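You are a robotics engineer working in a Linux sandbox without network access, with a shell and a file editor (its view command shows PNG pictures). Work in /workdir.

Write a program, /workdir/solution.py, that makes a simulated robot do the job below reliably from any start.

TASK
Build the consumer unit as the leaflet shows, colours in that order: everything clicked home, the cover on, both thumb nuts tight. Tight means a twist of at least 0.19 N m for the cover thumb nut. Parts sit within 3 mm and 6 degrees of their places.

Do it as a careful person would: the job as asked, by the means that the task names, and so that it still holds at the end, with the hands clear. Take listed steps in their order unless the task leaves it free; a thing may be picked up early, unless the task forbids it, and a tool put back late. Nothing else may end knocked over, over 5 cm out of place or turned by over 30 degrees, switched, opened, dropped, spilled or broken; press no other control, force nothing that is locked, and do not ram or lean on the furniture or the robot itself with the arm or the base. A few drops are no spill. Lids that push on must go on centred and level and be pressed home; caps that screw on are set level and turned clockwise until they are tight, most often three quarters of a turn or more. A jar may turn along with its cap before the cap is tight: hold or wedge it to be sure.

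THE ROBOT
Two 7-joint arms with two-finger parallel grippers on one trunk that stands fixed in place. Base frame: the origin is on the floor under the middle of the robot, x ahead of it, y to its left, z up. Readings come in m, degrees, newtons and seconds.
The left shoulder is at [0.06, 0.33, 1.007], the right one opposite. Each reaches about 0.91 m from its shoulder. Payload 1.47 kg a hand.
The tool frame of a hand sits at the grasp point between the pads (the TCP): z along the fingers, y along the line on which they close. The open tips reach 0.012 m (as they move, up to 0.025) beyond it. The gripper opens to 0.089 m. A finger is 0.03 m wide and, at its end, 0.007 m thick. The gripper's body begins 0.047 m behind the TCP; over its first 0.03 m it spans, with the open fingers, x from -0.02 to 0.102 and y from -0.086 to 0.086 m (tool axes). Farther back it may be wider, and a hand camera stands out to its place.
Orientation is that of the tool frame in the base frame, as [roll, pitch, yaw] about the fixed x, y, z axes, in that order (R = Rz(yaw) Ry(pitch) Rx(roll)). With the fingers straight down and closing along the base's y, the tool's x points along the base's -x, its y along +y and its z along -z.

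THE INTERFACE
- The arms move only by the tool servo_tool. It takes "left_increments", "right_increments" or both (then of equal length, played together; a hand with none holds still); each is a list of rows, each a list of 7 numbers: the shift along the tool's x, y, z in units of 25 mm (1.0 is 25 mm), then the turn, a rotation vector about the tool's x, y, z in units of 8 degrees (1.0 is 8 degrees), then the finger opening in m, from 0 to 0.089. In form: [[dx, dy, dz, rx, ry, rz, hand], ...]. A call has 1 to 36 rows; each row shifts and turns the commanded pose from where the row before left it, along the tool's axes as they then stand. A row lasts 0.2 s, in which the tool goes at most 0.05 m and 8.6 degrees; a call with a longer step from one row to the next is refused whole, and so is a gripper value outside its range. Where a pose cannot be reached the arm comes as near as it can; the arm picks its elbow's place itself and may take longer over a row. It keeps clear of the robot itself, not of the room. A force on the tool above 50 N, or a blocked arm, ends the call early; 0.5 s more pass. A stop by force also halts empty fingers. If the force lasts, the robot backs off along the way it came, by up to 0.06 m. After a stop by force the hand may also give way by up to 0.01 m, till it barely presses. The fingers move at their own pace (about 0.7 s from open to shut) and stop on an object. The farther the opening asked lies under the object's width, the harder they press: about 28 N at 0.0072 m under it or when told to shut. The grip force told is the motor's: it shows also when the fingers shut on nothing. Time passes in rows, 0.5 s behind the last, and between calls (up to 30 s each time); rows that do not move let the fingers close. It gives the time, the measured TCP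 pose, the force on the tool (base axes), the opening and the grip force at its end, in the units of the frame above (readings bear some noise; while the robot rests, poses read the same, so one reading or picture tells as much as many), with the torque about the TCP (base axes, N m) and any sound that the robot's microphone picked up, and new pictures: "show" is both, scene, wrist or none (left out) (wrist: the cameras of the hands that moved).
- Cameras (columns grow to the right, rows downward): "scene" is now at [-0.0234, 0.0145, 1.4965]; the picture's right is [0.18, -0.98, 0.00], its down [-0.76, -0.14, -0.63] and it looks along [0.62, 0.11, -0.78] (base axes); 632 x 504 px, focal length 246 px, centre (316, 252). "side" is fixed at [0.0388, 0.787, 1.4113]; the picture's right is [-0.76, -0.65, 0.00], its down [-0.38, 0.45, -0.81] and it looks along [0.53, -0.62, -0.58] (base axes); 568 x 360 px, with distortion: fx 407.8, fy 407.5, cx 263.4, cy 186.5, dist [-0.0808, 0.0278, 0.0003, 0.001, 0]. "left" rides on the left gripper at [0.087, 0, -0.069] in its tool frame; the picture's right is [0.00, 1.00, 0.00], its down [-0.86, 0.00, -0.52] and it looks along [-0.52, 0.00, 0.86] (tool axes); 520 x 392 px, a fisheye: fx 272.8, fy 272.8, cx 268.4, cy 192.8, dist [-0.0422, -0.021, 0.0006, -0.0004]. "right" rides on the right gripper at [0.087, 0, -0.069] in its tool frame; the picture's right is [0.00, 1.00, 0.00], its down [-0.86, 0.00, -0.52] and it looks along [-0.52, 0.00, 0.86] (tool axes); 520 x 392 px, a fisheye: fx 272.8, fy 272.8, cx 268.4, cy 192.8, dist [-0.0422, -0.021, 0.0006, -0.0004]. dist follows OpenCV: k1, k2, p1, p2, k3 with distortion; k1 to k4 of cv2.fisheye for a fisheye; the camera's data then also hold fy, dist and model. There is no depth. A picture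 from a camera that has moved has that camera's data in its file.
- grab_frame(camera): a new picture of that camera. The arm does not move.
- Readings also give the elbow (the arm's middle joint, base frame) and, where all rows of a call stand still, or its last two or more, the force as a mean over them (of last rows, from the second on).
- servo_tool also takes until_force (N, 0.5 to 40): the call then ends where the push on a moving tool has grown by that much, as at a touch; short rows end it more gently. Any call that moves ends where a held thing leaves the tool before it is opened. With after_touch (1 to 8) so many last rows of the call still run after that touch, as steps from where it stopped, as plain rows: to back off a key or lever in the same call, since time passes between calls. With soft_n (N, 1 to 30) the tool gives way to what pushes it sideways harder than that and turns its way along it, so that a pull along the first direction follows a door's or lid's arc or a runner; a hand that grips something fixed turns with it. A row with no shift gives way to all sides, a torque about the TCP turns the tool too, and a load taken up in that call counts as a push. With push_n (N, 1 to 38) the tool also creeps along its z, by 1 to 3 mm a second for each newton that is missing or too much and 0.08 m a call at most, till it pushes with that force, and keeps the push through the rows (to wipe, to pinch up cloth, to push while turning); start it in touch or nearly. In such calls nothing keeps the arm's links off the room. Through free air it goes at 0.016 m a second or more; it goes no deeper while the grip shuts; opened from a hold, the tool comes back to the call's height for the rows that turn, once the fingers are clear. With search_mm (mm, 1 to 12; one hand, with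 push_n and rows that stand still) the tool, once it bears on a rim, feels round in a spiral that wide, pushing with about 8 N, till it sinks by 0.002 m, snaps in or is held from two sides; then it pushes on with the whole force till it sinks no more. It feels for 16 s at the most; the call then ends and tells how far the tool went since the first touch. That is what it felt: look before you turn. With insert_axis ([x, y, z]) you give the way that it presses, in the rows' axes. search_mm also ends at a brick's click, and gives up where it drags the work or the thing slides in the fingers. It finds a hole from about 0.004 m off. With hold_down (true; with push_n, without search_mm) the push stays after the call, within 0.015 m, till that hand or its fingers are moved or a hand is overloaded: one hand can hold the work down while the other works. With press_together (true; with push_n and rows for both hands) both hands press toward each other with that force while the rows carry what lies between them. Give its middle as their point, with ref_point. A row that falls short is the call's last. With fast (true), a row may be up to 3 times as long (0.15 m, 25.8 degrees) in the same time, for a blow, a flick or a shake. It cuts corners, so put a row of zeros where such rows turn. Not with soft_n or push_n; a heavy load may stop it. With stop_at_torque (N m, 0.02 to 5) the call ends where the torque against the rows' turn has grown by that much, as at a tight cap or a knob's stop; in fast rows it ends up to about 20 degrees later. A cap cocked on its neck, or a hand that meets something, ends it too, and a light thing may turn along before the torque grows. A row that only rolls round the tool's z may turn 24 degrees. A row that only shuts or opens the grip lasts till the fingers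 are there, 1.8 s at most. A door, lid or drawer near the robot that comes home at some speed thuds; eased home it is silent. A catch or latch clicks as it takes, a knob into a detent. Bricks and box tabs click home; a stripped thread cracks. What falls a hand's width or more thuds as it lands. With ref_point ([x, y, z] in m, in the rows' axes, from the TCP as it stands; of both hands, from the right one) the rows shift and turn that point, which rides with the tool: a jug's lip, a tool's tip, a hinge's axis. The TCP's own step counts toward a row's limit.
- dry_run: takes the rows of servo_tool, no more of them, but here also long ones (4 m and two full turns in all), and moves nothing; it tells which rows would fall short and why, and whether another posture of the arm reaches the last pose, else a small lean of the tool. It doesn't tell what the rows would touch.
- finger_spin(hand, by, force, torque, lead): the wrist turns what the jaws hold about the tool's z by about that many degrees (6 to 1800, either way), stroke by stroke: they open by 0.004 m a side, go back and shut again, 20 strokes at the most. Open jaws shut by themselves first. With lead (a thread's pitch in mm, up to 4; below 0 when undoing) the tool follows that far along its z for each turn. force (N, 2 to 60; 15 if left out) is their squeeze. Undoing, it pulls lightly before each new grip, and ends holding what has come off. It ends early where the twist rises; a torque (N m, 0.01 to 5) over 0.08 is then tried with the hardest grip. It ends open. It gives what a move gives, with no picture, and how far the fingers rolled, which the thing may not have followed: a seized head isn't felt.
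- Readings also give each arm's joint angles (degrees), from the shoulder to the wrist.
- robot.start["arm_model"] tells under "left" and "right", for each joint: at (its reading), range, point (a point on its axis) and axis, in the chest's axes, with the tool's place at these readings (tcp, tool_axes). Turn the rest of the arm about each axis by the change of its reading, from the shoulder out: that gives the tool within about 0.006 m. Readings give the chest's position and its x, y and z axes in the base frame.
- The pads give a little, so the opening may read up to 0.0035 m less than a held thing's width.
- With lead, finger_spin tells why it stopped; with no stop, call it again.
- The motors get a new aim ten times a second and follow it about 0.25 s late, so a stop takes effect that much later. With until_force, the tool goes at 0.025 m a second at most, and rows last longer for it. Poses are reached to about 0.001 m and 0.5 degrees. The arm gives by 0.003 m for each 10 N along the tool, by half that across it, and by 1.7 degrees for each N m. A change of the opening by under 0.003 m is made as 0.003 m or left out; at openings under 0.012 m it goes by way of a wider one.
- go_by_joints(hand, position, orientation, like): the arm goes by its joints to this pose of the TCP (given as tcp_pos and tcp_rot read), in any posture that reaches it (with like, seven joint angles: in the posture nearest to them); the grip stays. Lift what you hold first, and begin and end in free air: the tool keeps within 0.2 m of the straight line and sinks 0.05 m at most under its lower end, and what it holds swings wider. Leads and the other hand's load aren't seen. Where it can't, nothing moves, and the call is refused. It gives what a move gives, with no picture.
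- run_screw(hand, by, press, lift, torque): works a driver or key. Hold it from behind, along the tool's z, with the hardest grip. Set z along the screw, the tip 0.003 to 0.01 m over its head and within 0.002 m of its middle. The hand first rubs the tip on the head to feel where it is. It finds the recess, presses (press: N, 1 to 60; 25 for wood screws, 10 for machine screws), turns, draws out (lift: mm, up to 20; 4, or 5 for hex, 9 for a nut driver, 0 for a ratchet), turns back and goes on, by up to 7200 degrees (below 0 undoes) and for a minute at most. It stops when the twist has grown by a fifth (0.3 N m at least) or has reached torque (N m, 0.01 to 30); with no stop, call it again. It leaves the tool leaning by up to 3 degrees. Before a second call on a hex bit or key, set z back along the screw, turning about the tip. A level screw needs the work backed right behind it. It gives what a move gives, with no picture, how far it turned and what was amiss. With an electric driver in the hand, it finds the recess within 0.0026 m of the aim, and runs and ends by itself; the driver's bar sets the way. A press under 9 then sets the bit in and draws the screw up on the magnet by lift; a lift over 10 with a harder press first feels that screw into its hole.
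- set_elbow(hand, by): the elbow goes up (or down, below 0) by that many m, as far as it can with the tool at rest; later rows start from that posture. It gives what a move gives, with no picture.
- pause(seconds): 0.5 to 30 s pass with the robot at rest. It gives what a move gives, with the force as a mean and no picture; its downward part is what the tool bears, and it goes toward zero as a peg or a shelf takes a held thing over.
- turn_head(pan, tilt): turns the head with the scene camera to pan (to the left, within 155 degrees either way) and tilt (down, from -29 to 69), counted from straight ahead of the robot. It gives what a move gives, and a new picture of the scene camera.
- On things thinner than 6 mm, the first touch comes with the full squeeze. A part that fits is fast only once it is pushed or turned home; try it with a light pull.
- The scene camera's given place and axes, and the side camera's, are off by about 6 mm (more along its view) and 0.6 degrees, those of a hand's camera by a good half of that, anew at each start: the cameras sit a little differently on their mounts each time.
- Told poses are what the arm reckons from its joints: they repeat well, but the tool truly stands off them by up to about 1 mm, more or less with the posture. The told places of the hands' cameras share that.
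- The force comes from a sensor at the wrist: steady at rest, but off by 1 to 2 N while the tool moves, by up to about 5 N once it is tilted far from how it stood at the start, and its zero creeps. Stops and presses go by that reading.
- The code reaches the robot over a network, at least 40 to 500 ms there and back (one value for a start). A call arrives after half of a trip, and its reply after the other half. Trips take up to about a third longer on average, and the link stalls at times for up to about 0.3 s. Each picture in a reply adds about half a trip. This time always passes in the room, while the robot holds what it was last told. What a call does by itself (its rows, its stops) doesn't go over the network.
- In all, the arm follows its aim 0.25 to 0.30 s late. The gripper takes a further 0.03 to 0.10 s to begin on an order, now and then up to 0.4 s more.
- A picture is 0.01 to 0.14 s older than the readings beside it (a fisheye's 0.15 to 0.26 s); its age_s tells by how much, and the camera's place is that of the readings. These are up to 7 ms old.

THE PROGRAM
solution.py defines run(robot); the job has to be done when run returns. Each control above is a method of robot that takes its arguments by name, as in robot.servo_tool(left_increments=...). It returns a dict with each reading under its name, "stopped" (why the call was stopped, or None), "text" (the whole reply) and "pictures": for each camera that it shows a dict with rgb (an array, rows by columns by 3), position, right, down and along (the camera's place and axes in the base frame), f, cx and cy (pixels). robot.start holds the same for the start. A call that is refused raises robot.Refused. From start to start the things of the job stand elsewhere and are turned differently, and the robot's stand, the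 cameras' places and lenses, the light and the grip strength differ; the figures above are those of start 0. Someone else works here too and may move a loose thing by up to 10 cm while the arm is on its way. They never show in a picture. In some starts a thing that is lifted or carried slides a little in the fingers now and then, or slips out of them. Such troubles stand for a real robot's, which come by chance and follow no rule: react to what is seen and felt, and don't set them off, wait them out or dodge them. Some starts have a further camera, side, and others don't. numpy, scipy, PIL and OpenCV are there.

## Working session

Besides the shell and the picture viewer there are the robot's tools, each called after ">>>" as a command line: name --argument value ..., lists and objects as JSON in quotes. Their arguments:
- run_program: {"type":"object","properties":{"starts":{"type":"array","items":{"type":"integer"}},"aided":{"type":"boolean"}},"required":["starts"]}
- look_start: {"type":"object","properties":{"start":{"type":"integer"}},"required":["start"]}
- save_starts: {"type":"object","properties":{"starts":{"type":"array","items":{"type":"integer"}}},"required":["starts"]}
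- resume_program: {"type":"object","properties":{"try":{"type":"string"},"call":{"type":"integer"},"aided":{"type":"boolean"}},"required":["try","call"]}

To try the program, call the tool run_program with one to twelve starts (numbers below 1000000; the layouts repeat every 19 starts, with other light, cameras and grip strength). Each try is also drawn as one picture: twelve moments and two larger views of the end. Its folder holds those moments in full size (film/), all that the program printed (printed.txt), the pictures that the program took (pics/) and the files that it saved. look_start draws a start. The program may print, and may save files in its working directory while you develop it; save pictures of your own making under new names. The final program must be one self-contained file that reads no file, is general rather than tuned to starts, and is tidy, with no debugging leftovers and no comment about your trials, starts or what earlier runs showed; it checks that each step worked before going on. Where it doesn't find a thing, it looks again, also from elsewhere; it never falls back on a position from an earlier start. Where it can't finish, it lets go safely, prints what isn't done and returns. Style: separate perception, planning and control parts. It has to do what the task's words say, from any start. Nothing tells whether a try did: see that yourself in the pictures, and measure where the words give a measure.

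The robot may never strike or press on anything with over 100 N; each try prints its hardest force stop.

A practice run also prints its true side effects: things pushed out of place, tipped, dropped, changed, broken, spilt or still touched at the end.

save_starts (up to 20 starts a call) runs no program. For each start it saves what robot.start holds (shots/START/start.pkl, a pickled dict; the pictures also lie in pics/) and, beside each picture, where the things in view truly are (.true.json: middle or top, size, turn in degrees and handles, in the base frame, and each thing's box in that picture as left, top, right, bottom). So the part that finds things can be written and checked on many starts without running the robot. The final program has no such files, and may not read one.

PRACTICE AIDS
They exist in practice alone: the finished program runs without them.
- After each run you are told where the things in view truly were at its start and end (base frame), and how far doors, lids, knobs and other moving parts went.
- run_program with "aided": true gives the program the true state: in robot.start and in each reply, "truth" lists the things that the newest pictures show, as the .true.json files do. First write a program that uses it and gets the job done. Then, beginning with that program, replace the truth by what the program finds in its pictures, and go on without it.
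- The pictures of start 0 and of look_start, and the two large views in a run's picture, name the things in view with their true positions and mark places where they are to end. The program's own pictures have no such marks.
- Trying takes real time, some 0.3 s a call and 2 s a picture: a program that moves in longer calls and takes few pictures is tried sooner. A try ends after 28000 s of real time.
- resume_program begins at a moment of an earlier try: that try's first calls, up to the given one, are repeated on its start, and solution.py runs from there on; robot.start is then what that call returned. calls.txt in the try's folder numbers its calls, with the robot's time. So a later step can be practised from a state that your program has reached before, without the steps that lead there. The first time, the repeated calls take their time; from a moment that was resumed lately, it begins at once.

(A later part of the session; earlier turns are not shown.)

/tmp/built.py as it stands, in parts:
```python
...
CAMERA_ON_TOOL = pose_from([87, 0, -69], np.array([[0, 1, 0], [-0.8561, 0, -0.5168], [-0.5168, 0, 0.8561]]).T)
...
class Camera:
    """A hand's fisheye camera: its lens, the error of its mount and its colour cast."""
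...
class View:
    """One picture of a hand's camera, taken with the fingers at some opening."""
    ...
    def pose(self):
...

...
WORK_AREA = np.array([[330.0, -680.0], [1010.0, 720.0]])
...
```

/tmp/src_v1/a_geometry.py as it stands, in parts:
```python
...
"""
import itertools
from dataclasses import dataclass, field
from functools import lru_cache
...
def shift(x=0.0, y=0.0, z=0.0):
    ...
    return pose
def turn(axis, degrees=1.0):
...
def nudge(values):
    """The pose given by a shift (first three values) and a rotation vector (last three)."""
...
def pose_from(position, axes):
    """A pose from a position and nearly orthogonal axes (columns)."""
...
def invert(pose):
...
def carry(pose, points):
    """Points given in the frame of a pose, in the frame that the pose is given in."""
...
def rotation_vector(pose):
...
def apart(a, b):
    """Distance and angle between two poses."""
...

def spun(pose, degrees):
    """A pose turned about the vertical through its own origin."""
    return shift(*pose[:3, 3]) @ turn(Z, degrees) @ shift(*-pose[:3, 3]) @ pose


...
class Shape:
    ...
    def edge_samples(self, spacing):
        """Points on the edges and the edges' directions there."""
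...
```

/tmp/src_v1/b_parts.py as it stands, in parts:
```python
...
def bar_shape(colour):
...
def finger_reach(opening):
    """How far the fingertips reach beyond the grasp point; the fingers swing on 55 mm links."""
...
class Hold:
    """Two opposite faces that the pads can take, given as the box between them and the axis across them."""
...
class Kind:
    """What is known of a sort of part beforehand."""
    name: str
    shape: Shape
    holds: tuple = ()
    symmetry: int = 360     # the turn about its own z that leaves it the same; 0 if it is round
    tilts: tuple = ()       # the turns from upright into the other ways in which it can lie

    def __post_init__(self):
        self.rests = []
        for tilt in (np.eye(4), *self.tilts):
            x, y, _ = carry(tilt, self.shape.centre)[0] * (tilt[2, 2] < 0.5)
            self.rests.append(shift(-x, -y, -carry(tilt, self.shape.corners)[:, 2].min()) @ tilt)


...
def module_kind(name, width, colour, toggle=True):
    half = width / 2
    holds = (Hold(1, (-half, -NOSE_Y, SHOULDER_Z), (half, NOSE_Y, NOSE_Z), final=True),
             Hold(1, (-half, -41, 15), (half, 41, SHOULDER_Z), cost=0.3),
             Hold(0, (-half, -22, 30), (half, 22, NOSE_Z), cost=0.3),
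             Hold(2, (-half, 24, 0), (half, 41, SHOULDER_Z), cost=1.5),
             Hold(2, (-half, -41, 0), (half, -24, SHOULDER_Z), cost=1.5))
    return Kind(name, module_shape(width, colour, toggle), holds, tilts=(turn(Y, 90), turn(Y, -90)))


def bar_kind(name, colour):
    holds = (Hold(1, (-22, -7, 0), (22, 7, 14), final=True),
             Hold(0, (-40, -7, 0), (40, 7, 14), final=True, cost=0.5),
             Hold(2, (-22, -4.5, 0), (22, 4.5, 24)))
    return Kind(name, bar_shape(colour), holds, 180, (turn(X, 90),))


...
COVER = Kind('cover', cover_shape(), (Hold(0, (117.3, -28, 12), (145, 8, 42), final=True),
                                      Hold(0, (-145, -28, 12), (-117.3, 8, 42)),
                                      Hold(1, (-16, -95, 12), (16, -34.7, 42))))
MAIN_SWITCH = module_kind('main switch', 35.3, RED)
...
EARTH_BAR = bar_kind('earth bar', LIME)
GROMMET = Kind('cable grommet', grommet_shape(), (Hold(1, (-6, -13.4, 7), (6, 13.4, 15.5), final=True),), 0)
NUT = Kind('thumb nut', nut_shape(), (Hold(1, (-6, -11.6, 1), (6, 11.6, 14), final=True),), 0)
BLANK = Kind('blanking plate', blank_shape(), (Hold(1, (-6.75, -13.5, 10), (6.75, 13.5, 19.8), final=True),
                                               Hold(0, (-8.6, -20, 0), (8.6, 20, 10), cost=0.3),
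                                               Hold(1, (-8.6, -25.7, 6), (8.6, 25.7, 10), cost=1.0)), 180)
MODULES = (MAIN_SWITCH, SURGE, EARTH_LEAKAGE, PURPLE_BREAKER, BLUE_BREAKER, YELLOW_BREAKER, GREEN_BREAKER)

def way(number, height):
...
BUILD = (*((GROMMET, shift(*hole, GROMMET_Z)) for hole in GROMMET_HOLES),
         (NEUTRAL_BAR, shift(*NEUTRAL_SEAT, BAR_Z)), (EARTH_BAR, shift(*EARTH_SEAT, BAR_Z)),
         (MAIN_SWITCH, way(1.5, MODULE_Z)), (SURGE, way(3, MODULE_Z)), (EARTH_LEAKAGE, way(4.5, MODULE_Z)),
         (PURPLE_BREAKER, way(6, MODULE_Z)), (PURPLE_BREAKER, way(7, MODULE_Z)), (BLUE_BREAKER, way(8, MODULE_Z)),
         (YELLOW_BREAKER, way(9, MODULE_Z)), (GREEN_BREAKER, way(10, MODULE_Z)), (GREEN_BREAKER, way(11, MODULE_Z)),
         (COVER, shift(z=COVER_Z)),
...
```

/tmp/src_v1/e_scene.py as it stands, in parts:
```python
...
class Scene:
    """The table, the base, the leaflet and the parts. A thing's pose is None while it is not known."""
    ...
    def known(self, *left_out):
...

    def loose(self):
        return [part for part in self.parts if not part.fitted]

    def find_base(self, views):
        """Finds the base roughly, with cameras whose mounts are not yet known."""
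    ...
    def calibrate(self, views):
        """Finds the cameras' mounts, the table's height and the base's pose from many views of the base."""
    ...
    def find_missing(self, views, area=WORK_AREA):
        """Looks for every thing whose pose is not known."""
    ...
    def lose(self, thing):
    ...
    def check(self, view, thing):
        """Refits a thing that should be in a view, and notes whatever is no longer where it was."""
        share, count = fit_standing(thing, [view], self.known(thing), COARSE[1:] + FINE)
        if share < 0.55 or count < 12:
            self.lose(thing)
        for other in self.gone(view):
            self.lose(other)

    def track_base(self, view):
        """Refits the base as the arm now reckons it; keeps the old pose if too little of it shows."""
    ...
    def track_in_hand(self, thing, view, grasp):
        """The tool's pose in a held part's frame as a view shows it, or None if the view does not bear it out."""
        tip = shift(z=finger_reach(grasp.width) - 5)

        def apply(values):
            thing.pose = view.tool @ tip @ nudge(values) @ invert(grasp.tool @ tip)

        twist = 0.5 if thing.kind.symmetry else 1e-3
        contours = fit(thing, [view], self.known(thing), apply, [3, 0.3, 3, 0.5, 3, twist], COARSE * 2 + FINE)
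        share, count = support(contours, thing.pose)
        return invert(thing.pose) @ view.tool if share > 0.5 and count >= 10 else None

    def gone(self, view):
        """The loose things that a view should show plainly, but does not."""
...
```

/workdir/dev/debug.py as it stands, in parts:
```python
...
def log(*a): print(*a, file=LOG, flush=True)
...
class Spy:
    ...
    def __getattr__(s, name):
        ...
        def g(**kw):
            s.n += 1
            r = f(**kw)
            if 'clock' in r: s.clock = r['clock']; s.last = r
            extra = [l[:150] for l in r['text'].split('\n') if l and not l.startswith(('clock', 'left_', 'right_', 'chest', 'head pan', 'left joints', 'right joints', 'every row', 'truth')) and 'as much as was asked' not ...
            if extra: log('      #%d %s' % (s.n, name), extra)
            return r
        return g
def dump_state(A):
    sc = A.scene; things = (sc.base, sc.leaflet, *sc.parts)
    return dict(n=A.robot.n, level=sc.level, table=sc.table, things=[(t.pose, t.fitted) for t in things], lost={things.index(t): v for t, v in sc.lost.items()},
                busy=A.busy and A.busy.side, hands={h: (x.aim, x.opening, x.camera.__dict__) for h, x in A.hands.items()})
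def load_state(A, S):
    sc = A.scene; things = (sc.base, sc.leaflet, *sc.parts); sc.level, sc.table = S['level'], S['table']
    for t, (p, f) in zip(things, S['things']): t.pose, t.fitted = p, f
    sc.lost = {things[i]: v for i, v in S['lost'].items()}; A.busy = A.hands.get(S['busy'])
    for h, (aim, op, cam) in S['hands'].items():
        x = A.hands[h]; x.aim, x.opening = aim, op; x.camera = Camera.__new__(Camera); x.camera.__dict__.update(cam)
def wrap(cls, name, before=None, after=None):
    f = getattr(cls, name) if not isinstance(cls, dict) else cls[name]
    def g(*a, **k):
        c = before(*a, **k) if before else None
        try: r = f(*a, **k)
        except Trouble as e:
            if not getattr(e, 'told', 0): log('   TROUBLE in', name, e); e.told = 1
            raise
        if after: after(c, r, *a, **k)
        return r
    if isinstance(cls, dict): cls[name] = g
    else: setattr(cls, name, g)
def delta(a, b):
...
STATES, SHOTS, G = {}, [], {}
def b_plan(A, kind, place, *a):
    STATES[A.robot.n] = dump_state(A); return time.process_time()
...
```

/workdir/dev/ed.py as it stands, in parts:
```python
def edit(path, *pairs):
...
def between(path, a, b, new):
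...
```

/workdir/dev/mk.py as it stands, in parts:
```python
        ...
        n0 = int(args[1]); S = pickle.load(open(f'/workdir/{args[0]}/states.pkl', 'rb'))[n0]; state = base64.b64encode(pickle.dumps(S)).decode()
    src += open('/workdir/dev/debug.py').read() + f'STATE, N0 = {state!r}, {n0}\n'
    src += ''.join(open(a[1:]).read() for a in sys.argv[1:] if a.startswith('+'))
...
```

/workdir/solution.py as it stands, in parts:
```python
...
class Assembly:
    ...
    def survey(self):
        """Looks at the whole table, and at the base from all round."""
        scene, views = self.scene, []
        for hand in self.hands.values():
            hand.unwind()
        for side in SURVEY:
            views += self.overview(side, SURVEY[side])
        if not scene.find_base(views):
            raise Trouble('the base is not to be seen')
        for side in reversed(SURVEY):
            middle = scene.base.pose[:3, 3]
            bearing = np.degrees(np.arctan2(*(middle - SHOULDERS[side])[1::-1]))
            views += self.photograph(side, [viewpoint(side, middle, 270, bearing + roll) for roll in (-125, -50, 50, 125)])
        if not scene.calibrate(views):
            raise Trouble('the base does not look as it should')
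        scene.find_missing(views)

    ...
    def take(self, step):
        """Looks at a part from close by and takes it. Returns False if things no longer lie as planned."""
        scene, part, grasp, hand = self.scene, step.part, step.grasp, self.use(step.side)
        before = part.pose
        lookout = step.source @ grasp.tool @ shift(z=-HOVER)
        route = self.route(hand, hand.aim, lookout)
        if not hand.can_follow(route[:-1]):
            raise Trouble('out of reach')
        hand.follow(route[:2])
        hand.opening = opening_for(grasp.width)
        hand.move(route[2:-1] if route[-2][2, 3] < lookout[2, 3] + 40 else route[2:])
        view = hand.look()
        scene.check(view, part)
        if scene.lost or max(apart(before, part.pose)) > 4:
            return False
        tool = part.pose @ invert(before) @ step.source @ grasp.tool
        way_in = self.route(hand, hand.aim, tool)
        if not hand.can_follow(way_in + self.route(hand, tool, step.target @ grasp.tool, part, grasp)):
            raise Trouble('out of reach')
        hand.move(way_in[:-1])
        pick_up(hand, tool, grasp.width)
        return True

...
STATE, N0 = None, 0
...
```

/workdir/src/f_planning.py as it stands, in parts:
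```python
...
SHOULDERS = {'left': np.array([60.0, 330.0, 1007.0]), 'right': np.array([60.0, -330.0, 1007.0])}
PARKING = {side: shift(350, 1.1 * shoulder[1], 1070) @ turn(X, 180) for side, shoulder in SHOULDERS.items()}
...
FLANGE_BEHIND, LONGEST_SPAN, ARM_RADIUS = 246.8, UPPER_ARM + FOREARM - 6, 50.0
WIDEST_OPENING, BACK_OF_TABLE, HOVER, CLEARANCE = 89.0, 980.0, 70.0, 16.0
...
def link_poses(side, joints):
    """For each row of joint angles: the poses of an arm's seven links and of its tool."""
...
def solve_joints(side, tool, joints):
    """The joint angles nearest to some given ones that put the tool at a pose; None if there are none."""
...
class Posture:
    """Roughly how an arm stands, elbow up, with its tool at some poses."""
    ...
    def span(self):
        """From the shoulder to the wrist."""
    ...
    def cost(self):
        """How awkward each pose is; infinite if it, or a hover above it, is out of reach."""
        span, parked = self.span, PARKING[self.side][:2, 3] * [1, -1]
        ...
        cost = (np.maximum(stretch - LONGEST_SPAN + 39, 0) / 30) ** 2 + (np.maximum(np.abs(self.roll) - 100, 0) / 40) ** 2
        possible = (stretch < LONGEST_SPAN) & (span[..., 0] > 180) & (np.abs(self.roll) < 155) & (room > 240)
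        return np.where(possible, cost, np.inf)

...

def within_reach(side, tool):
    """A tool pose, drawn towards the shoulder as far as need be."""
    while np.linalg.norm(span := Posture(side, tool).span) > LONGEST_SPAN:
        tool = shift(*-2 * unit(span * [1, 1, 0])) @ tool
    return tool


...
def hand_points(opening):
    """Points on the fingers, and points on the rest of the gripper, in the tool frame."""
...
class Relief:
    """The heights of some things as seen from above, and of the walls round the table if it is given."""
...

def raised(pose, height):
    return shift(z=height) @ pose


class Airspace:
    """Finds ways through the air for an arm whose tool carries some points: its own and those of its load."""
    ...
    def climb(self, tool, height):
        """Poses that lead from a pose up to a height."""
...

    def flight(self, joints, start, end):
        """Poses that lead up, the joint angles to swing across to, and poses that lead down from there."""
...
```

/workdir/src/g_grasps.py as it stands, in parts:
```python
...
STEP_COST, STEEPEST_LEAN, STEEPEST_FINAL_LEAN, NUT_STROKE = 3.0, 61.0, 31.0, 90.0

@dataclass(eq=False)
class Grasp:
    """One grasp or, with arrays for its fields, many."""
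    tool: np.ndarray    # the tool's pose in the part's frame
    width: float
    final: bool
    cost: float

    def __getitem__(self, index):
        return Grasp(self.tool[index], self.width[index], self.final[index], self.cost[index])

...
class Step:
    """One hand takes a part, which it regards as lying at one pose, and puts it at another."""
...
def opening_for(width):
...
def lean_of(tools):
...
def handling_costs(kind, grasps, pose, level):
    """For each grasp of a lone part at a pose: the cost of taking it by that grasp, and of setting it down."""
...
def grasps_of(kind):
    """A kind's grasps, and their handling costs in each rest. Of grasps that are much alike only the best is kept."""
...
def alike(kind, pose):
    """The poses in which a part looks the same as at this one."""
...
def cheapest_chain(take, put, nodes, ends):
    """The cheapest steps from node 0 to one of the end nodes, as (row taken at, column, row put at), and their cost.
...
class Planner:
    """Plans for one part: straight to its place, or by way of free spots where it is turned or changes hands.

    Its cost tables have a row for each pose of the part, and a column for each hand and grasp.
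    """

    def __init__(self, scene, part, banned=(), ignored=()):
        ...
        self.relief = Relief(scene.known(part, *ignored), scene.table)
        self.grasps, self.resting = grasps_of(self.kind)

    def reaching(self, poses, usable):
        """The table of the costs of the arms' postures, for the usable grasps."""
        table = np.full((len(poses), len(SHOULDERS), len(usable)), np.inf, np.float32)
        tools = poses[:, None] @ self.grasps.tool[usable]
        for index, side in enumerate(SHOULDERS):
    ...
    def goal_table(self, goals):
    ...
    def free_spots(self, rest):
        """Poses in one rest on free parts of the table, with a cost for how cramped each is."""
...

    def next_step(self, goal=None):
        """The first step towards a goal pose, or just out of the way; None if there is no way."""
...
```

```bash
cd /workdir && export OMP_NUM_THREADS=1 OPENBLAS_NUM_THREADS=1 && cat > src/h_control.py <<'EOF'


# ======================================================================================================
# Control: one hand
# ======================================================================================================

ROWS_PER_CALL, ROW_SHIFT, ROW_TURN, SQUEEZE = 36, 25.0, 8.0, 9.0


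class Trouble(Exception):
    """A step did not go as planned."""


def subdivide(poses, stride, twist):
    """The same path in steps no longer than a stride and a twist. A repeated pose stays as a pause."""
    path = [poses[0]]
    for start, end in zip(poses, poses[1:]):
        between, (distance, angle) = invert(start) @ end, apart(start, end)
        count = max(1, int(np.ceil(max(distance / stride, angle / twist) - 1e-6)))
        motion = np.append(between[:3, 3], rotation_vector(between))
        path += [start @ nudge(motion * (index + 1) / count) for index in range(count)]
    return path


class Hand:
    """An arm with its gripper and camera. Its aim is the commanded pose, its pose the measured one."""

    def __init__(self, robot, side, readings):
        self.robot, self.side, self.camera = robot, side, None
        self.note(readings)
        self.aim, self.opening = self.pose, self.gap

    def note(self, reply):
        position, angles, gap, self.force, self.torque, self.joints = (
            np.array(reply[f'{self.side}_{name}'])
            for name in ('tcp_pos', 'tcp_rot', 'finger_gap', 'ft_force', 'torque', 'joint angles'))
        self.pose = pose_from(position * 1000, Rotation.from_euler('xyz', angles, degrees=True).as_matrix())
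        self.gap, lines = float(gap) * 1000, reply['text'].splitlines()
        self.stopped = reply['stopped'] or next((line for line in lines if 'out of reach' in line), None)
        self.clicked = any(line.startswith('heard') and ('snap' in line or 'click' in line) for line in lines)
        return reply

    def height_over(self, pose):
        return self.pose[2, 3] - pose[2, 3]

    def increments(self, path):
        steps = [invert(start) @ end for start, end in zip(path, path[1:])]
        opening = float(np.clip(self.opening, 0, WIDEST_OPENING)) / 1000
        return {f'{self.side}_increments': [[*(step[:3, 3] / ROW_SHIFT).tolist(),
                                             *(rotation_vector(step) / ROW_TURN).tolist(), opening] for step in steps]}

    def follow(self, poses, stride=36.0, twist=7.5, **options):
        """Goes through some poses; returns whether it came to the end."""
        path, clicked = subdivide([self.aim, *poses], stride, twist), False
        for first in range(0, len(path) - 1, ROWS_PER_CALL):
            piece = path[first:first + ROWS_PER_CALL + 1]
            self.note(self.robot.servo_tool(**self.increments(piece), **options))
            clicked = self.clicked = clicked or self.clicked
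            self.aim = self.pose if self.stopped else piece[-1]
            if self.stopped:
                return False
        return True

    def move(self, poses, stride=36.0, tolerance=2.0):
        """Goes through some poses in free air, and corrects what it misses the last one by."""
        for tries_left in (2, 1, 0) if len(poses) else ():
            if not self.follow(poses, stride):
                raise Trouble(self.stopped)
            miss = max(apart(self.pose, self.aim) * np.array([1, 2]))
            if miss < (tolerance if tries_left else 3):
                return
            if not tries_left:
                raise Trouble('the hand does not get to its aim')
            poses, self.aim = [self.aim] * 2, self.pose

    def swing(self, tool, joints, splits=2):
        """Goes by its joints to a pose in a given posture; in halves if the robot refuses the whole way."""
        angles = Rotation.from_matrix(tool[:3, :3]).as_euler('xyz', degrees=True)
        try:
            self.note(self.robot.go_by_joints(hand=self.side, position=(tool[:3, 3] / 1000).tolist(),
                                              orientation=angles.tolist(), like=joints.tolist()))
        except self.robot.Refused as refusal:
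            if not splits:
                raise Trouble(str(refusal)) from refusal
            halfway = (self.joints + joints) / 2
            self.swing(link_poses(self.side, halfway[None])[0, 7], halfway, splits - 1)
            self.swing(tool, joints, splits - 1)
        self.aim = self.pose if self.stopped else tool
        if self.stopped:
            raise Trouble(self.stopped)

    def feel(self, poses, force, stride=5.0):
        """Goes through some poses till it meets a force; returns whether it did."""
        if not self.follow(poses, stride, until_force=force) and 'as much as was asked' not in self.stopped:
            raise Trouble(self.stopped)
        return bool(self.stopped)

    def set_fingers(self, opening):
        self.opening = opening
        self.follow([self.aim])

    def holds(self, width):
        return self.opening < width and abs(self.gap - width) < 2.5

    def snap(self):
        """A picture of the hand's camera, with the fingers' gap."""
        reply = self.note(self.robot.servo_tool(**self.increments([self.aim] * 3), show='wrist'))
        return reply['pictures'][self.side], self.gap

    def look(self):
        return View(self.camera, *self.snap())


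# ======================================================================================================
# Control: taking parts, setting them down and fitting them
# ======================================================================================================

SEARCH_OFFSETS = [np.array([np.cos(angle), np.sin(angle), 0]) * radius
                  for radius, count in ((0, 1), (2, 6)) for angle in np.arange(count) * 2 * np.pi / count]
FIRM_PUSH, TIGHT_TORQUE, THREAD_PITCH = 39.0, 0.27, 0.8


def pick_up(hand, way_down, width):
    """Lowers the open fingers round a part and squeezes it."""
    if hand.feel(way_down, 5) and hand.height_over(way_down[-1]) > 1.5:
        raise Trouble('the fingers met something on their way down')
    hand.set_fingers(width - SQUEEZE)
    if not hand.holds(width):
        raise Trouble('the fingers did not close on the part')


def set_down(hand, way_down):
    """Lowers a held part till it touches the table, which it should a little under the end of a way."""
    if not hand.feel(way_down, 5):
        hand.feel([raised(way_down[-1], -16)], 3, stride=1.5)
    elif hand.height_over(way_down[-1]) > 4:
        raise Trouble('something lies where the part was to be set down')


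def click_home(hand, seat, fitting):
    """Pushes a held part down into its seat. Returns whether it clicked; if not, it is in the seat's mouth."""
    for offset in SEARCH_OFFSETS:
        above = shift(*offset) @ raised(seat, fitting.entry)
        beyond = raised(above, -fitting.entry - 16)
        hand.move([above] * 2, stride=5, tolerance=0.9)
        if fitting.mouth:
            hand.feel([beyond], 14, stride=1.0)
        if not hand.clicked and (not fitting.mouth or hand.height_over(seat) < fitting.mouth):
            hand.feel([beyond], FIRM_PUSH, stride=1.0)
            if fitting.mouth:
                return hand.clicked
        if hand.clicked:
            return True
        hand.follow([raised(hand.aim, -hand.height_over(above))], stride=5)
    raise Trouble('the part does not click home')


def press_home(hand, tool):
    """Presses on a part with the shut fingers; tool is their pose when it is home."""
    above = raised(tool, 14)
    hand.move([raised(hand.aim, max(-hand.height_over(above), 0))])
    hand.set_fingers(0)
    hand.move([above], stride=5)
    hand.feel([raised(tool, -16)], FIRM_PUSH, stride=1.0)
    if not hand.clicked and abs(hand.height_over(tool)) > 1.5:
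        raise Trouble('the part cannot be pressed home')


def lower_over(hand, seat, entry, slack):
    """Lowers a held part over what it has to slip over, feeling round if it comes to rest too high."""
    for offset in SEARCH_OFFSETS:
        above = shift(*0.5 * offset) @ raised(seat, entry)
        hand.move([above] * 2, stride=5, tolerance=0.6)
        hand.feel([raised(above, -entry - 4)], 6, stride=1.5)
        if hand.height_over(seat) < slack:
            return
        hand.follow([raised(hand.aim, -hand.height_over(above))], stride=5)
    raise Trouble('the part does not go down to its place')


def screw_down(hand, seat, goal, width):
    """Sets a held nut on its stud and turns it clockwise, stroke by stroke, till it is tight."""
    def about_stud(pose, degrees, sink=0.0):
        return shift(*goal[:2, 3], -sink) @ turn(Z, degrees) @ shift(*-goal[:2, 3]) @ pose

    def arc(degrees, step, sink):
        shares = np.linspace(0, 1, 1 + int(np.ceil(abs(degrees) / step)))[1:]
        return [about_stud(hand.aim, degrees * share, sink * share) for share in shares]

    def twist():
        return hand.torque[2] + np.cross((hand.pose - goal)[:3, 3] / 1000, hand.force)[2]

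    hand.follow(arc(NUT_STROKE / 2, 7, 0))
    lower_over(hand, about_stud(seat, NUT_STROKE / 2), 14, 7)
    for _ in range(40):
        start, idle = hand.aim, twist()
        if not hand.follow(arc(-NUT_STROKE, 4, THREAD_PITCH * NUT_STROKE / 360 + 0.6), stop_at_torque=0.12):
            for _ in range(15):
                log('tight', round(twist() - idle, 3), str(hand.stopped)[:80], apart(start, hand.pose), hand.force)
                if twist() - idle > TIGHT_TORQUE:
                    return
                hand.follow(arc(-1.5, 1.5, 0) * 3)
        log('stroke', round(twist() - idle, 3), (hand.pose - start)[:3, 3], hand.force, hand.height_over(seat))
        turned = apart(start, hand.aim)[1]
        hand.set_fingers(opening_for(width))
        hand.follow(arc(turned, 7, -0.6))
        hand.set_fingers(width - SQUEEZE)
    raise Trouble('the nut does not get tight')
EOF
cat > src/i_job.py <<'EOF'


# ======================================================================================================
# The job
# ======================================================================================================

SURVEY = {'left': ((510, 470), (740, 420), (740, 140), (510, 270), (510, 70)),
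          'right': ((510, -430), (740, -380), (740, -140), (510, -250), (510, -70))}
TALLEST_PART, STEPS_PER_PART = 84.0, 14


def viewpoint(side, target, distance, yaw=0.0, tilt=0.0):
    """The tool pose from which the camera looks at a point, or the nearest one within reach."""
    tool = turn(Z, yaw) @ turn(Y, tilt) @ turn(X, 180)
    return within_reach(side, shift(*target - carry(tool @ CAMERA_ON_TOOL, distance * Z)[0]) @ tool, margin=10)


class Assembly:
    """Builds the unit, one step of the leaflet after the other. One hand works at a time; the other is parked."""

    def __init__(self, robot):
        readings = robot.pause(seconds=0.5)
        self.hands = {side: Hand(robot, side, readings) for side in SHOULDERS}
        self.scene = Scene()
        self.hand = None    # the hand at work
        self.held = None    # the step for which it has closed on a part

    # ------------------------------------------------------------------------------ moving about

    def airspace(self, opening=0, over_all=False):
        """The free air for the working hand with what it holds, also once its fingers are at another opening."""
        scene, held = self.scene, self.held
        load = [*hand_points(round(max(self.hand.opening, 0))), *hand_points(round(opening))]
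        if held:
            load.append(carry(invert(held.grasp.tool), held.part.kind.shape.edge_samples(8)[0]))
        relief = Relief(scene.known(held and held.part), scene.table)
        return Airspace(self.hand.side, relief, scene.level + TALLEST_PART * over_all, np.vstack(load))

    def fly(self, tool, airspace):
        flight = airspace.flight(self.hand.joints, self.hand.aim, tool)
        if flight is None:
            raise Trouble('there is no way through the air')
        up, joints, down = flight
        self.hand.move(up, stride=25)
        self.hand.swing(down[0], joints)
        self.hand.move(down[1:])

    def use(self, side):
        if self.hand is not self.hands[side]:
            self.park()
            self.hand = self.hands[side]
        return self.hand

    def park(self):
        if self.hand is not None:
            self.fly(PARKING[self.hand.side], self.airspace(over_all=True))
            self.hand = None

    # ------------------------------------------------------------------------------ looking

    def photograph(self, side, tools):
        hand, shots = self.use(side), []
        for tool in tools:
            self.fly(tool, self.airspace(over_all=True))
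            if hand.opening > 0:
                hand.set_fingers(0)
            shots.append(hand.snap())
        hand.camera = hand.camera or Camera([picture for picture, _ in shots])
        return [View(hand.camera, *shot) for shot in shots]

    def overview(self, side, spots, yaw=0.0):
        targets = [np.array([*spot, self.scene.level]) for spot in spots]
        return self.photograph(side, [viewpoint(side, target, 330, yaw, -31 * (yaw == 0)) for target in targets])

    def survey(self):
        """Looks at the whole table, and at the base from all round."""
        scene, views = self.scene, []
        for side, hand in self.hands.items():
            hand.swing(PARKING[side], Posture(side, PARKING[side]).joints())
        for side in SURVEY:
            views += self.overview(side, SURVEY[side])
        if not scene.find_base(views):
            raise Trouble('the base is not to be seen')
        for side in reversed(SURVEY):
            middle = scene.base.pose[:3, 3]
            bearing = np.degrees(np.arctan2(*(middle - SHOULDERS[side])[1::-1]))
            views += self.photograph(side, [viewpoint(side, middle, 270, bearing + roll) for roll in (-125, -50, 50, 125)])
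        if not scene.calibrate(views):
            raise Trouble('the base does not look as it should')
        scene.find_missing(views)

    def find_again(self, thing):
        """Looks for a thing: round where it was last, then all over the table, then from other sides."""
        scene, views = self.scene, []
        last = scene.lost.pop(thing, WORK_AREA.mean(0))
        spots = sorted(((side, spot) for side in SURVEY for spot in SURVEY[side]),
                       key=lambda item: np.linalg.norm(item[1] - last))
        for batch, yaw, area in ((spots[:3], 0, np.array([last - 170, last + 170])), (spots[3:], 0, WORK_AREA),
                                 (spots, 70, WORK_AREA), (spots, -70, WORK_AREA)):
            if thing.pose is not None:
                break
            for side in sorted({side for side, _ in batch}, key=lambda side: self.hands[side] is not self.hand):
                views += self.overview(side, [spot for owner, spot in batch if owner == side], yaw)
            scene.forget_gone(views)
            scene.find_missing(views, area)

    # ------------------------------------------------------------------------------ one step

    def take(self, step):
        """Looks at a part from close by and takes it. Returns False if things no longer lie as planned."""
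        scene, part, grasp, hand = self.scene, step.part, step.grasp, self.use(step.side)
        before, opening = part.pose, opening_for(grasp.width)
        lookout = self.airspace(opening).above(step.source @ grasp.tool @ shift(z=-HOVER))
        self.fly(lookout, self.airspace(opening, over_all=apart(hand.aim, lookout)[0] > 150))
        hand.set_fingers(opening)
        scene.check(hand.look(), part)
        if scene.lost or max(apart(before, part.pose)) > 4:
            return False
        tool, airspace = part.pose @ invert(before) @ step.source @ grasp.tool, self.airspace(opening)
        self.fly(airspace.above(tool), airspace)
        self.held = step
        pick_up(hand, airspace.way_down(hand.aim, tool), grasp.width)
        return True

    def carry_to(self, tool):
        """Carries the held part to above a pose of the tool, and returns the free air."""
        airspace = self.airspace()
        self.fly(airspace.above(tool), airspace)
        if not self.hand.holds(self.held.grasp.width):
            raise Trouble('the part has slipped out of the fingers')
        return airspace

    def let_go(self, pose):
        self.hand.set_fingers(opening_for(self.held.grasp.width))
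        self.held.part.pose, self.held = pose, None

    def put_down(self, pose):
        tool = pose @ self.held.grasp.tool
        airspace = self.carry_to(tool)
        set_down(self.hand, airspace.way_down(self.hand.aim, raised(tool, 6)))
        self.let_go(pose)

    def install(self, step):
        scene, hand, kind, fitting = self.scene, self.hand, step.part.kind, step.part.kind.fitting
        place = invert(scene.base.pose) @ step.target
        airspace = self.carry_to(step.target @ step.grasp.tool)
        view = hand.look()
        grip = scene.track_in_hand(step.part, view, step.grasp)
        scene.track_base(view)
        goal = scene.base.pose @ place
        seat = goal @ grip
        entry = shift(*fitting.sidestep * scene.base.pose[:3, 0]) @ raised(seat, fitting.entry)
        way_down = airspace.way_down(hand.aim, entry)
        hand.move(way_down[:1] * 2)
        if hand.feel(way_down, 6):
            raise Trouble('the part met something above its place')
        if kind is COVER:
            lower_over(hand, seat, fitting.entry, 3)
        elif kind is NUT:
            screw_down(hand, seat, goal, step.grasp.width)
        elif not click_home(hand, seat, fitting):
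            self.let_go(goal)
            top = carry(goal, kind.shape.corners[:, 2].max() * Z)[0]
            press_home(hand, shift(*top - carry(seat, finger_reach(0) * Z)[0]) @ seat)
        step.part.fitted = True
        if self.held:
            self.let_go(goal)

    def empty_hand(self):
        """After trouble: puts a part that is still held back where it came from, and has it looked for."""
        step, hand = self.held, self.hand
        if step is not None:
            if hand.holds(step.grasp.width):
                self.put_down(step.source)
            else:
                self.let_go(step.source if hand.opening > step.grasp.width else hand.pose @ invert(step.grasp.tool))
                airspace = self.airspace()
                hand.move(airspace.climb(hand.aim, airspace.above(hand.aim)[2, 3])[1:])
            self.scene.lose(step.part)

    # ------------------------------------------------------------------------------ the whole

    def fit(self, kind, place):
        """Brings one part of a kind to a place in the base, in as many steps as that takes."""
        scene, banned = self.scene, []
        for _ in range(STEPS_PER_PART):
            step = None
            try:
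                self.empty_hand()
                while scene.lost:
                    self.find_again(next(iter(scene.lost)))
                if all(part.pose is None for part in scene.loose(kind)):
                    self.find_again(scene.loose(kind)[0])
                step = choose_step(scene, kind, scene.base.pose @ place, banned)
                if step is None:
                    break
                if self.take(step):
                    if step.final:
                        return self.install(step)
                    self.put_down(step.target)
            except Trouble:
                if step is not None:
                    banned.append(step.source @ step.grasp.tool)
        raise Trouble(f'the {kind.name} could not be brought to its place')

    def build(self):
        if self.scene.table is None:
            self.survey()
        for kind, place in BUILD[len(BUILD) - len(self.scene.loose()):]:
            self.fit(kind, place)

    def stand_back(self):
        for action in (self.empty_hand, self.empty_hand, self.park):
            with contextlib.suppress(Trouble):
                action()


def run(robot):
    assembly = Assembly(robot)
    try:
        assembly.build()
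    except Trouble as trouble:
        print(f'Stopped, as {trouble}. Not fitted:', ', '.join(part.kind.name for part in assembly.scene.loose()))
    assembly.stand_back()
EOF
cat > /tmp/e.py <<'EOF'
exec(open('dev/ed.py').read())
edit('a_geometry.py', 'import itertools\nfrom dataclasses import dataclass, field', 'import contextlib\nimport itertools\nfrom dataclasses import dataclass')
edit('f_planning.py', '''def within_reach(side, tool):''', '''def within_reach(side, tool, margin=0.0):''', '''.span) > LONGEST_SPAN:''', '''.span) > LONGEST_SPAN - margin:''',
 '''(span[..., 0] > 180) & (np.abs''', '''(stretch > 330) & (span[..., 0] > 150) & (np.abs''',
 '''    def flight(self''', '''    def way_down(self, start, tool):
        return self.climb(tool, start[2, 3])[::-1]

    def flight(self''',
 '''def raised(pose, height):
    return shift(z=height) @ pose


''', '''def can_descend(side, tool):
    """Whether an arm can come down to a pose from a hover above it."""
    joints = Posture(side, within_reach(side, raised(tool, HOVER))).joints()
    return joints is not None and solve_joints(side, tool, joints) is not None


''')
edit('a_geometry.py', 'def spun(', '''def raised(pose, height):
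    return shift(z=height) @ pose


def spun(''')
edit('b_parts.py', '''@dataclass(eq=False)
class Kind:''', '''@dataclass(eq=False)
class Fitting:
    """How a part goes to its place, in heights above that place."""
    entry: float            # where it is still free
    mouth: float = 0.0      # where it stops at the most if it is in the opening; zero if that cannot be felt
    sidestep: float = 0.0   # how far it keeps from its neighbour on its way down to the entry


@dataclass(eq=False)
class Kind:''', '''    holds: tuple = ()
''', '''    holds: tuple = ()
    fitting: Fitting = None
''', 'toggle), holds, tilts', 'toggle), holds, Fitting(15, sidestep=2.5), tilts',
 'bar_shape(colour), holds, 180', 'bar_shape(colour), holds, Fitting(11, mouth=4.4), 180',
 "Hold(1, (-16, -95, 12), (16, -34.7, 42))))", "Hold(1, (-16, -95, 12), (16, -34.7, 42))), Fitting(21))",
 "15.5), final=True),), 0)", "15.5), final=True),), Fitting(12, mouth=5.9), 0)",
 "14), final=True),), 0)", "14), final=True),), Fitting(14), 0)",
 "cost=1.0)), 180)", "cost=1.0)),\n             Fitting(12, sidestep=1.0), 180)")
edit('e_scene.py', '''    def loose(self):
        return [part for part in self.parts if not part.fitted]''', '''    def loose(self, kind=None):
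        return [part for part in self.parts if not part.fitted and kind in (None, part.kind)]''',
 '''        for other in self.gone(view):
            self.lose(other)
''', '''        self.forget_gone([view])

    def forget_gone(self, views):
        for view in views:
            for thing in self.gone(view):
                self.lose(thing)
''', '''        """The tool's pose in a held part's frame as a view shows it, or None if the view does not bear it out."""''',
 '''        """The tool's pose in a held part's frame: as planned, unless a view shows that the part has slid."""''',
 '''        return invert(thing.pose) @ view.tool if share > 0.5 and count >= 10 else None''',
 '''        seen = invert(thing.pose) @ view.tool
        log('   inhand', delta(grasp.tool, seen), round(share, 2), count)
        return seen if share > 0.5 and count >= 10 and max(apart(seen, grasp.tool)) > 2 else grasp.tool''')
between('g_grasps.py', '''    def next_step(self''', None, '''    def add_free_spots(self, goal):
        """Adds rows for free spots on the table, as yet without the cost of what stands near them."""
        for rest in {0, self.part.rest}:
            (spots, cramp), (taking, putting) = self.free_spots(rest), self.resting[rest]
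            reaching = self.reaching(spots, np.isfinite(putting))
            detour = sum(np.linalg.norm((spots - end)[:, :2, 3], axis=1) for end in (self.part.pose, goal))
            looks = spots.reshape(-1, 16) if self.kind.symmetry else spots[:, :2, 3].round()
            self.add_rows(spots, reaching + np.tile(taking + self.grasps.cost, 2),
                          reaching + np.tile(putting, 2) + (cramp + detour / 500)[:, None],
                          np.unique(looks, axis=0, return_inverse=True)[1].ravel())

    def add_rows(self, poses, take, put, nodes):
        self.poses, self.nodes = np.vstack([self.poses, poses]), np.append(self.nodes, self.nodes.max() + 1 + nodes)
        self.take, self.put = np.vstack([self.take, take], dtype='f'), np.vstack([self.put, put], dtype='f')

    def step(self, source, column, target, cost):
        side, grasp = divmod(column, len(self.grasps.cost))
        return Step(list(SHOULDERS)[side], self.part, self.grasps[grasp], self.poses[source], self.poses[target],
                    False, cost)

    def workable_chain(self, ends, exact):
        """The cheapest chain of steps that stands a closer look; exact holds the rows that have had one."""
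        while True:
            chain, cost = cheapest_chain(self.take, self.put, self.nodes, ends)
            doubtful = {row for link in chain for row in link[::2]} - exact
            for row in doubtful:
                crowding = self.crowding(self.poses[row], self.put[row])
                self.take[row], self.put[row] = self.take[row] + crowding, self.put[row] + crowding
            exact |= doubtful
            steps, workable = [self.step(*link, cost) for link in chain], not doubtful
            for (source, column, target), step in zip(chain, steps) if workable else ():
                for table, row in ((self.take, source), (self.put, target)):
                    if not can_descend(step.side, self.poses[row] @ step.grasp.tool):
                        table[row, column], workable = np.inf, False
            if workable:
                return steps

    def next_step(self, goal, aside=False):
        """The first step towards a goal pose, or just out of the way; None if there is no way."""
        if not np.isfinite(self.take).any():
            return None
        if not aside:
            goals = alike(self.kind, goal)
            put = self.goal_table(goals)
            self.add_rows(goals, put + np.inf, put, np.zeros(len(goals), int))
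        exact = set(range(len(self.poses)))
        steps = [] if aside else self.workable_chain([1], exact)
        if not steps or steps[0].cost > 2 * STEP_COST + 1:
            self.add_free_spots(goal)
            far = np.linalg.norm((self.poses - goal)[:, :2, 3], axis=1) > 180
            steps = self.workable_chain(self.nodes[far] if aside else [1], exact)
        if steps:
            steps[0].final = not aside and len(steps) == 1
            return steps[0]
        return None


def choose_step(scene, kind, goal, banned):
    """The best step for the loose parts of a kind. If none can be got at, a step that clears a neighbour away."""
    def cheapest(steps):
        return min(filter(None, steps), key=lambda step: step.cost, default=None)

    parts = [part for part in scene.loose(kind) if part.pose is not None]
    step = cheapest(Planner(scene, part, banned).next_step(goal) for part in parts)
    for part in parts if step is None else ():
        others = [other for other in scene.loose() if other.pose is not None and other is not part]
        others.sort(key=lambda other: np.linalg.norm(other.centre - part.centre) - other.kind.shape.radius)
        for ignored in (*([other] for other in others[:4]), others[:2], others[:3], others[:5]):
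            if Planner(scene, part, banned, ignored).next_step(goal):
                step = cheapest(Planner(scene, other, banned).next_step(part.pose, aside=True) for other in ignored)
                if step:
                    return step
    return step
''')
edit('g_grasps.py', '''        self.grasps, self.resting = grasps_of(self.kind)
''', '''        self.grasps, self.resting = grasps_of(self.kind)
        self.poses = alike(self.kind, part.pose)
        taking = handling_costs(self.kind, self.grasps, part.pose, scene.level)[0]
        self.take = self.table(self.poses, taking + self.grasps.cost)
        self.put, self.nodes = self.take + np.inf, np.zeros(len(self.poses), int)
''', '''    Its cost tables have a row for each pose of the part, and a column for each hand and grasp.''',
'''    Its tables, take and put, have a row for each pose of the part and a column for each hand and grasp.''')
between('../dev/debug.py', 'def dump_state', 'def wrap(', '''def dump_state(A):
    sc = A.scene; things = (sc.base, sc.leaflet, *sc.parts)
    return dict(n=G['spy'].n, level=sc.level, table=sc.table, things=[(t.pose, t.fitted) for t in things], lost={things.index(t): v for t, v in sc.lost.items()},
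                busy=A.hand and A.hand.side, hands={h: (x.aim, x.opening, x.camera.__dict__) for h, x in A.hands.items()})
def load_state(A, S):
    sc = A.scene; things = (sc.base, sc.leaflet, *sc.parts); sc.level, sc.table = S['level'], S['table']
    for t, (p, f) in zip(things, S['things']): t.pose, t.fitted = p, f
    sc.lost = {things[i]: v for i, v in S['lost'].items()}; A.hand = A.hands.get(S['busy'])
    for h, (aim, op, cam) in S['hands'].items():
        x = A.hands[h]; x.aim, x.opening = aim, op; x.camera = Camera.__new__(Camera); x.camera.__dict__.update(cam)
''')
between('../dev/debug.py', 'def b_plan', None, '''def b_plan(*a):
    STATES[G['spy'].n] = dump_state(G['A']); return time.process_time()
def a_plan(t, st, sc, kind, *r):
    G.pop('seat', 0); R = G['spy']
    if st is None: return log('#%d NO PLAN' % R.n, kind.name)
    g = st.grasp; a, b = st.source @ g.tool, st.target @ g.tool
    log(f'#{R.n} t{R.clock:.0f} {st.part.kind.name} r{st.part.rest} {st.source[:2, 3].round()} {st.side} w{g.width:.0f} lean {lean_of(a):.0f}/{lean_of(b):.0f} roll {Posture(st.side, a).roll:.0f}/{Posture(st.side, b).roll:.0f}',
        'FINAL' if st.final else f'-> {st.target[:2, 3].round()}', 'tip', (g.tool @ shift(z=finger_reach(g.width)))[:3, 3], f'c{st.cost:.1f} cpu{time.process_time() - t:.1f}')
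wrap(globals(), 'choose_step', b_plan, a_plan)
def a_snap(c, r, h):
    d = dict(r[0]); A = G['A']; d.update(hand=h.side, gap=r[1] / 1000, tag=h.robot.n, state=dump_state(A) if all(x.camera for x in A.hands.values()) else None, truth=h.robot.last.get('truth'),
        held=A.held and (A.scene.parts.index(A.held.part), A.held.grasp.tool, A.held.grasp.width))
    d['rgb'] = cv2.imencode('.png', d['rgb'])[1]; SHOTS.append(d)
wrap(Hand, 'snap', None, a_snap)
def a_swing(c, r, h, tool, joints, *a):
    if np.abs(h.joints - joints).max() > 12 or apart(h.pose, tool)[0] > 3: log('      swing #%d off' % h.robot.n, joints.round(), h.joints.round(), np.round(apart(h.pose, tool), 1))
wrap(Hand, 'swing', None, a_swing)
wrap(Scene, 'check', lambda s, v, t: t.pose, lambda p, r, s, v, t: log('   check #%d' % G['spy'].n, 'lost' if t.pose is None else delta(p, t.pose), [x.kind.name for x in s.lost] or ''))
wrap(Scene, 'track_base', lambda s, v: s.base.pose, lambda p, r, s, v: log('   base #%d' % G['spy'].n, delta(p, s.base.pose)[[0, 1, 5]], s.base.pose[:2, 3]))
def a_feel(c, r, h, poses, force, stride=5):
    if 'seat' in G: log('     feel', force, r, G['A'].scene.base.pose[:3, :3].T @ (h.pose - G['seat'])[:3, 3], 'CLICK' * h.clicked, 'gap %.1f' % h.gap)
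    elif r and (force > 3 or abs(h.height_over(poses[-1]) - 10) > 1.5): log('     feel', force, 'stopped %.1f above' % h.height_over(poses[-1]))
wrap(Hand, 'feel', None, a_feel)
for fn in ('click_home', 'lower_over', 'screw_down', 'press_home'):
    if fn in globals(): wrap(globals(), fn, lambda h, seat, *a: G.update(seat=seat), lambda *a: G.pop('seat', 0))
wrap(globals(), 'pick_up', lambda *a: G.pop('seat', 0), lambda c, r, h, tool, w: abs(h.gap - w) > 0.6 and log('   picked gap %.1f' % h.gap))
for fn in ('take', 'install', 'put_down', 'empty_hand', 'park'): wrap(Assembly, fn)
wrap(Assembly, 'find_again', lambda A, t: A.scene.lost.get(t), lambda c, r, A, t: log('   found again #%d' % G['spy'].n, t.kind.name, c, '->', None if t.pose is None else (t.centre, t.rest)))
def a_survey(c, r, A):
    sc = A.scene; log('survey: level', sc.level, 'base', sc.base.pose[:2, 3], 'missing', [t.kind.name for t in (sc.leaflet, *sc.parts) if t.pose is None], 'cpu %.0f' % time.process_time())
wrap(Assembly, 'survey', None, a_survey)
_init = Assembly.__init__
def init(A, robot):
    _init(A, robot); G['A'] = A
    if STATE: load_state(A, pickle.loads(base64.b64decode(STATE)))
Assembly.__init__ = init
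_run = run
def run(robot):
    spy = G['spy'] = Spy(robot, N0)
    try: _run(spy)
    except Exception: log(traceback.format_exc()[-700:]); print('EXC', traceback.format_exc()[-100:])
    log('end #%d t%.0f cpu %.0f' % (spy.n, spy.clock, time.process_time()), 'loose', [p.kind.name for p in G['A'].scene.loose()])
    pickle.dump(STATES, open('states.pkl', 'wb')); pickle.dump(SHOTS, open('shots.pkl', 'wb'))
''')
edit('/workdir/dev/debug.py', "            r = f(**kw)\n", "            try: r = f(**kw)\n            except s.Refused as e: log('      #%d %s REFUSED' % (s.n, name), str(e)[:200]); raise\n", "'every row', 'truth'))", "'every row', 'truth', 'heard: snap', 'stops so far'))")
EOF
python /tmp/e.py && cat > dev/plan_all.py <<'EOF'
"""plan_all.py mincost layouts...: plans whole jobs offline, flights included."""
exec(open('dev/lib.py').read())
def desc(st):
    g=st.grasp; a=st.source@g.tool; b=st.target@g.tool
    return f"{st.side[0].upper()} w{g.width:.0f} lean{lean_of(a):.0f}/{lean_of(b):.0f} roll{Posture(st.side,a).roll:.0f}/{Posture(st.side,b).roll:.0f}" + ('' if st.final else f' ->{st.target[:2,3].round()}')
class Fake:
    def __init__(s,side): s.side=side; s.aim=PARKING[side]; s.joints=Posture(side,s.aim).joints(); s.opening=0; s.top=0
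    def move(s,poses,stride=0):
        for p in poses:
            j=solve_joints(s.side,p,s.joints)
            if j is None: raise Trouble(f'leg unreachable {p[:3,3].round()} {s.joints.round()}')
            s.joints,s.aim=j,p
    def swing(s,t,j): s.aim,s.joints=t,j; s.top=max(s.top,t[2,3])
def act(A,st):
    h=A.use(st.side); g=st.grasp; op=opening_for(g.width); tool=st.source@g.tool
    look=A.airspace(op).above(tool@shift(z=-HOVER)); A.fly(look,A.airspace(op,over_all=apart(h.aim,look)[0]>150)); h.opening=op
    a=A.airspace(op); A.fly(a.above(tool),a); h.move(a.way_down(h.aim,tool)); A.held=st; h.opening=g.width-9; h.top=0
    tool=st.target@g.tool; a=A.airspace(); A.fly(a.above(tool),a); h.move(a.way_down(h.aim,tool)); h.opening=op
    return h.top
for s in map(int,sys.argv[2:]):
    sc=scene(s,False); t0=time.time(); n=0
    A=Assembly.__new__(Assembly); A.scene=sc; A.hands={h:Fake(h) for h in SHOULDERS}; A.hand=A.held=None
    for kind,place in BUILD:
        goal=sc.base.pose@place; t=time.time()
        c=[p for p in sc.loose(kind) if p.pose is not None]
        if not c: print('  missing',kind.name); continue
        line=[]; r=None; first=0
        for k in range(7):
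            st=choose_step(sc,kind,goal,[])
            if not st: line.append('NO PLAN'); c[0].pose=goal; c[0].fitted=True; first=99; break
            n+=1; first=max(first,st.cost+20*(st.part.kind is not kind))
            if r is None: r=(st.part.rest, st.part.pose[:2,3].round())
            line.append(('' if st.part.kind is kind else f'[{st.part.kind.name}] ')+desc(st))
            try:
                top=act(A,st)
                if top>1010: line.append(f'HIGH {top:.0f}'); first=99
            except Trouble as e:
                line.append(f'TROUBLE {e} held={bool(A.held)}'); first=99; A.hands={h:Fake(h) for h in SHOULDERS}; A.hand=None
            A.held=None; st.part.pose=st.target
            if st.final: st.part.fitted=True; break
        if first>float(sys.argv[1]): print(f'  {kind.name[:9]:9} {r} c{first:.1f} t{time.time()-t:.1f}', ' | '.join(line))
    print('layout',s,'steps',n,'time',round(time.time()-t0),flush=True)
EOF
(python dev/plan_all.py 24 0 1 2 3 4 > /tmp/p1.txt 2>&1 & python dev/plan_all.py 24 10 11 12 13 14 > /tmp/p2.txt 2>&1; wait; cat /tmp/p1.txt /tmp/p2.txt | cut -c1-260)
```

```text
Still running in the background as job /tmp/bash_jobs.1000/0f1324efd6fc (pid 4995).
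```

```bash
cat /tmp/p1.txt /tmp/p2.txt | cut -c1-260; ps aux | grep plan_all | head -3
```

```text
  main swit (2, array([ 885., -254.])) c99.0 t7.0 R w50 lean30/30 roll69/103 ->[552. 100.] | HIGH 1049 | R w45 lean45/45 roll4/74 ->[515.  90.] | L w45 lean0/0 roll28/99
layout 0 steps 30 time 61
  earth bar (0, array([ 647., -189.])) c27.8 t11.8 [green breaker] R w45 lean0/0 roll74/-64 ->[515. -20.] | R w80 lean0/0 roll-94/-42 ->[551. 100.] | L w80 lean60/30 roll12/-73 ->[515. 155.] | L w80 lean20/20 roll86/35
layout 1 steps 26 time 46
  earth bar (1, array([505., -45.])) c25.7 t7.0 L w24 lean0/0 roll32/-54 ->[526.  -0.] | L w80 lean60/30 roll6/-94 ->[515.   0.] | L w80 lean20/20 roll64/35
  cover     (0, array([667., 457.])) c99.0 t0.4 L w28 lean20/20 roll-128/46 | HIGH 1055
layout 2 steps 27 time 53
  earth bar (1, array([784., 272.])) c26.0 t5.9 L w24 lean10/10 roll-14/-65 ->[525. 236.] | L w80 lean60/30 roll15/-55 ->[515. 230.] | L w80 lean10/10 roll58/25
layout 3 steps 27 time 44
layout 4 steps 25 time 42
  earth bar None c99.0 t0.8 NO PLAN
  earth lea (2, array([ 478., -440.])) c99.0 t6.2 R w82 lean30/60 roll-31/-12 ->[ 520. -540.] | TROUBLE there is no way through the air held=True | R w45 lean0/0 roll-36/58
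layout 10 steps 21 time 40
  neutral b (0, array([ 761., -227.])) c27.3 t11.8 [blue breaker] R w18 lean10/10 roll-24/-29 ->[ 715. -400.] | R w80 lean20/20 roll-43/-66 ->[526.  90.] | L w80 lean60/30 roll14/-82 ->[515.  90.] | L w80 lean10/10 roll57/25
  earth bar (1, array([514., -86.])) c25.4 t6.6 R w24 lean0/0 roll-94/62 ->[526. -90.] | R w80 lean60/30 roll-14/-19 ->[515. -90.] | R w80 lean20/20 roll-55/-32
  cover     (0, array([769., 386.])) c99.0 t0.7 L w28 lean30/30 roll-54/45 ->[ 605. -340.] | HIGH 1090 | R w28 lean0/0 roll154/-16
layout 11 steps 29 time 53
  earth bar (1, array([479.,   9.])) c26.2 t6.7 L w24 lean0/0 roll-66/87 ->[523. -93.] | L w80 lean60/30 roll-1/89 ->[515. -85.] | L w80 lean20/20 roll-72/35
layout 12 steps 27 time 52
agent     5132  0.0  0.0   4320  2656 ?        S    22:58   0:00 grep plan_all
```

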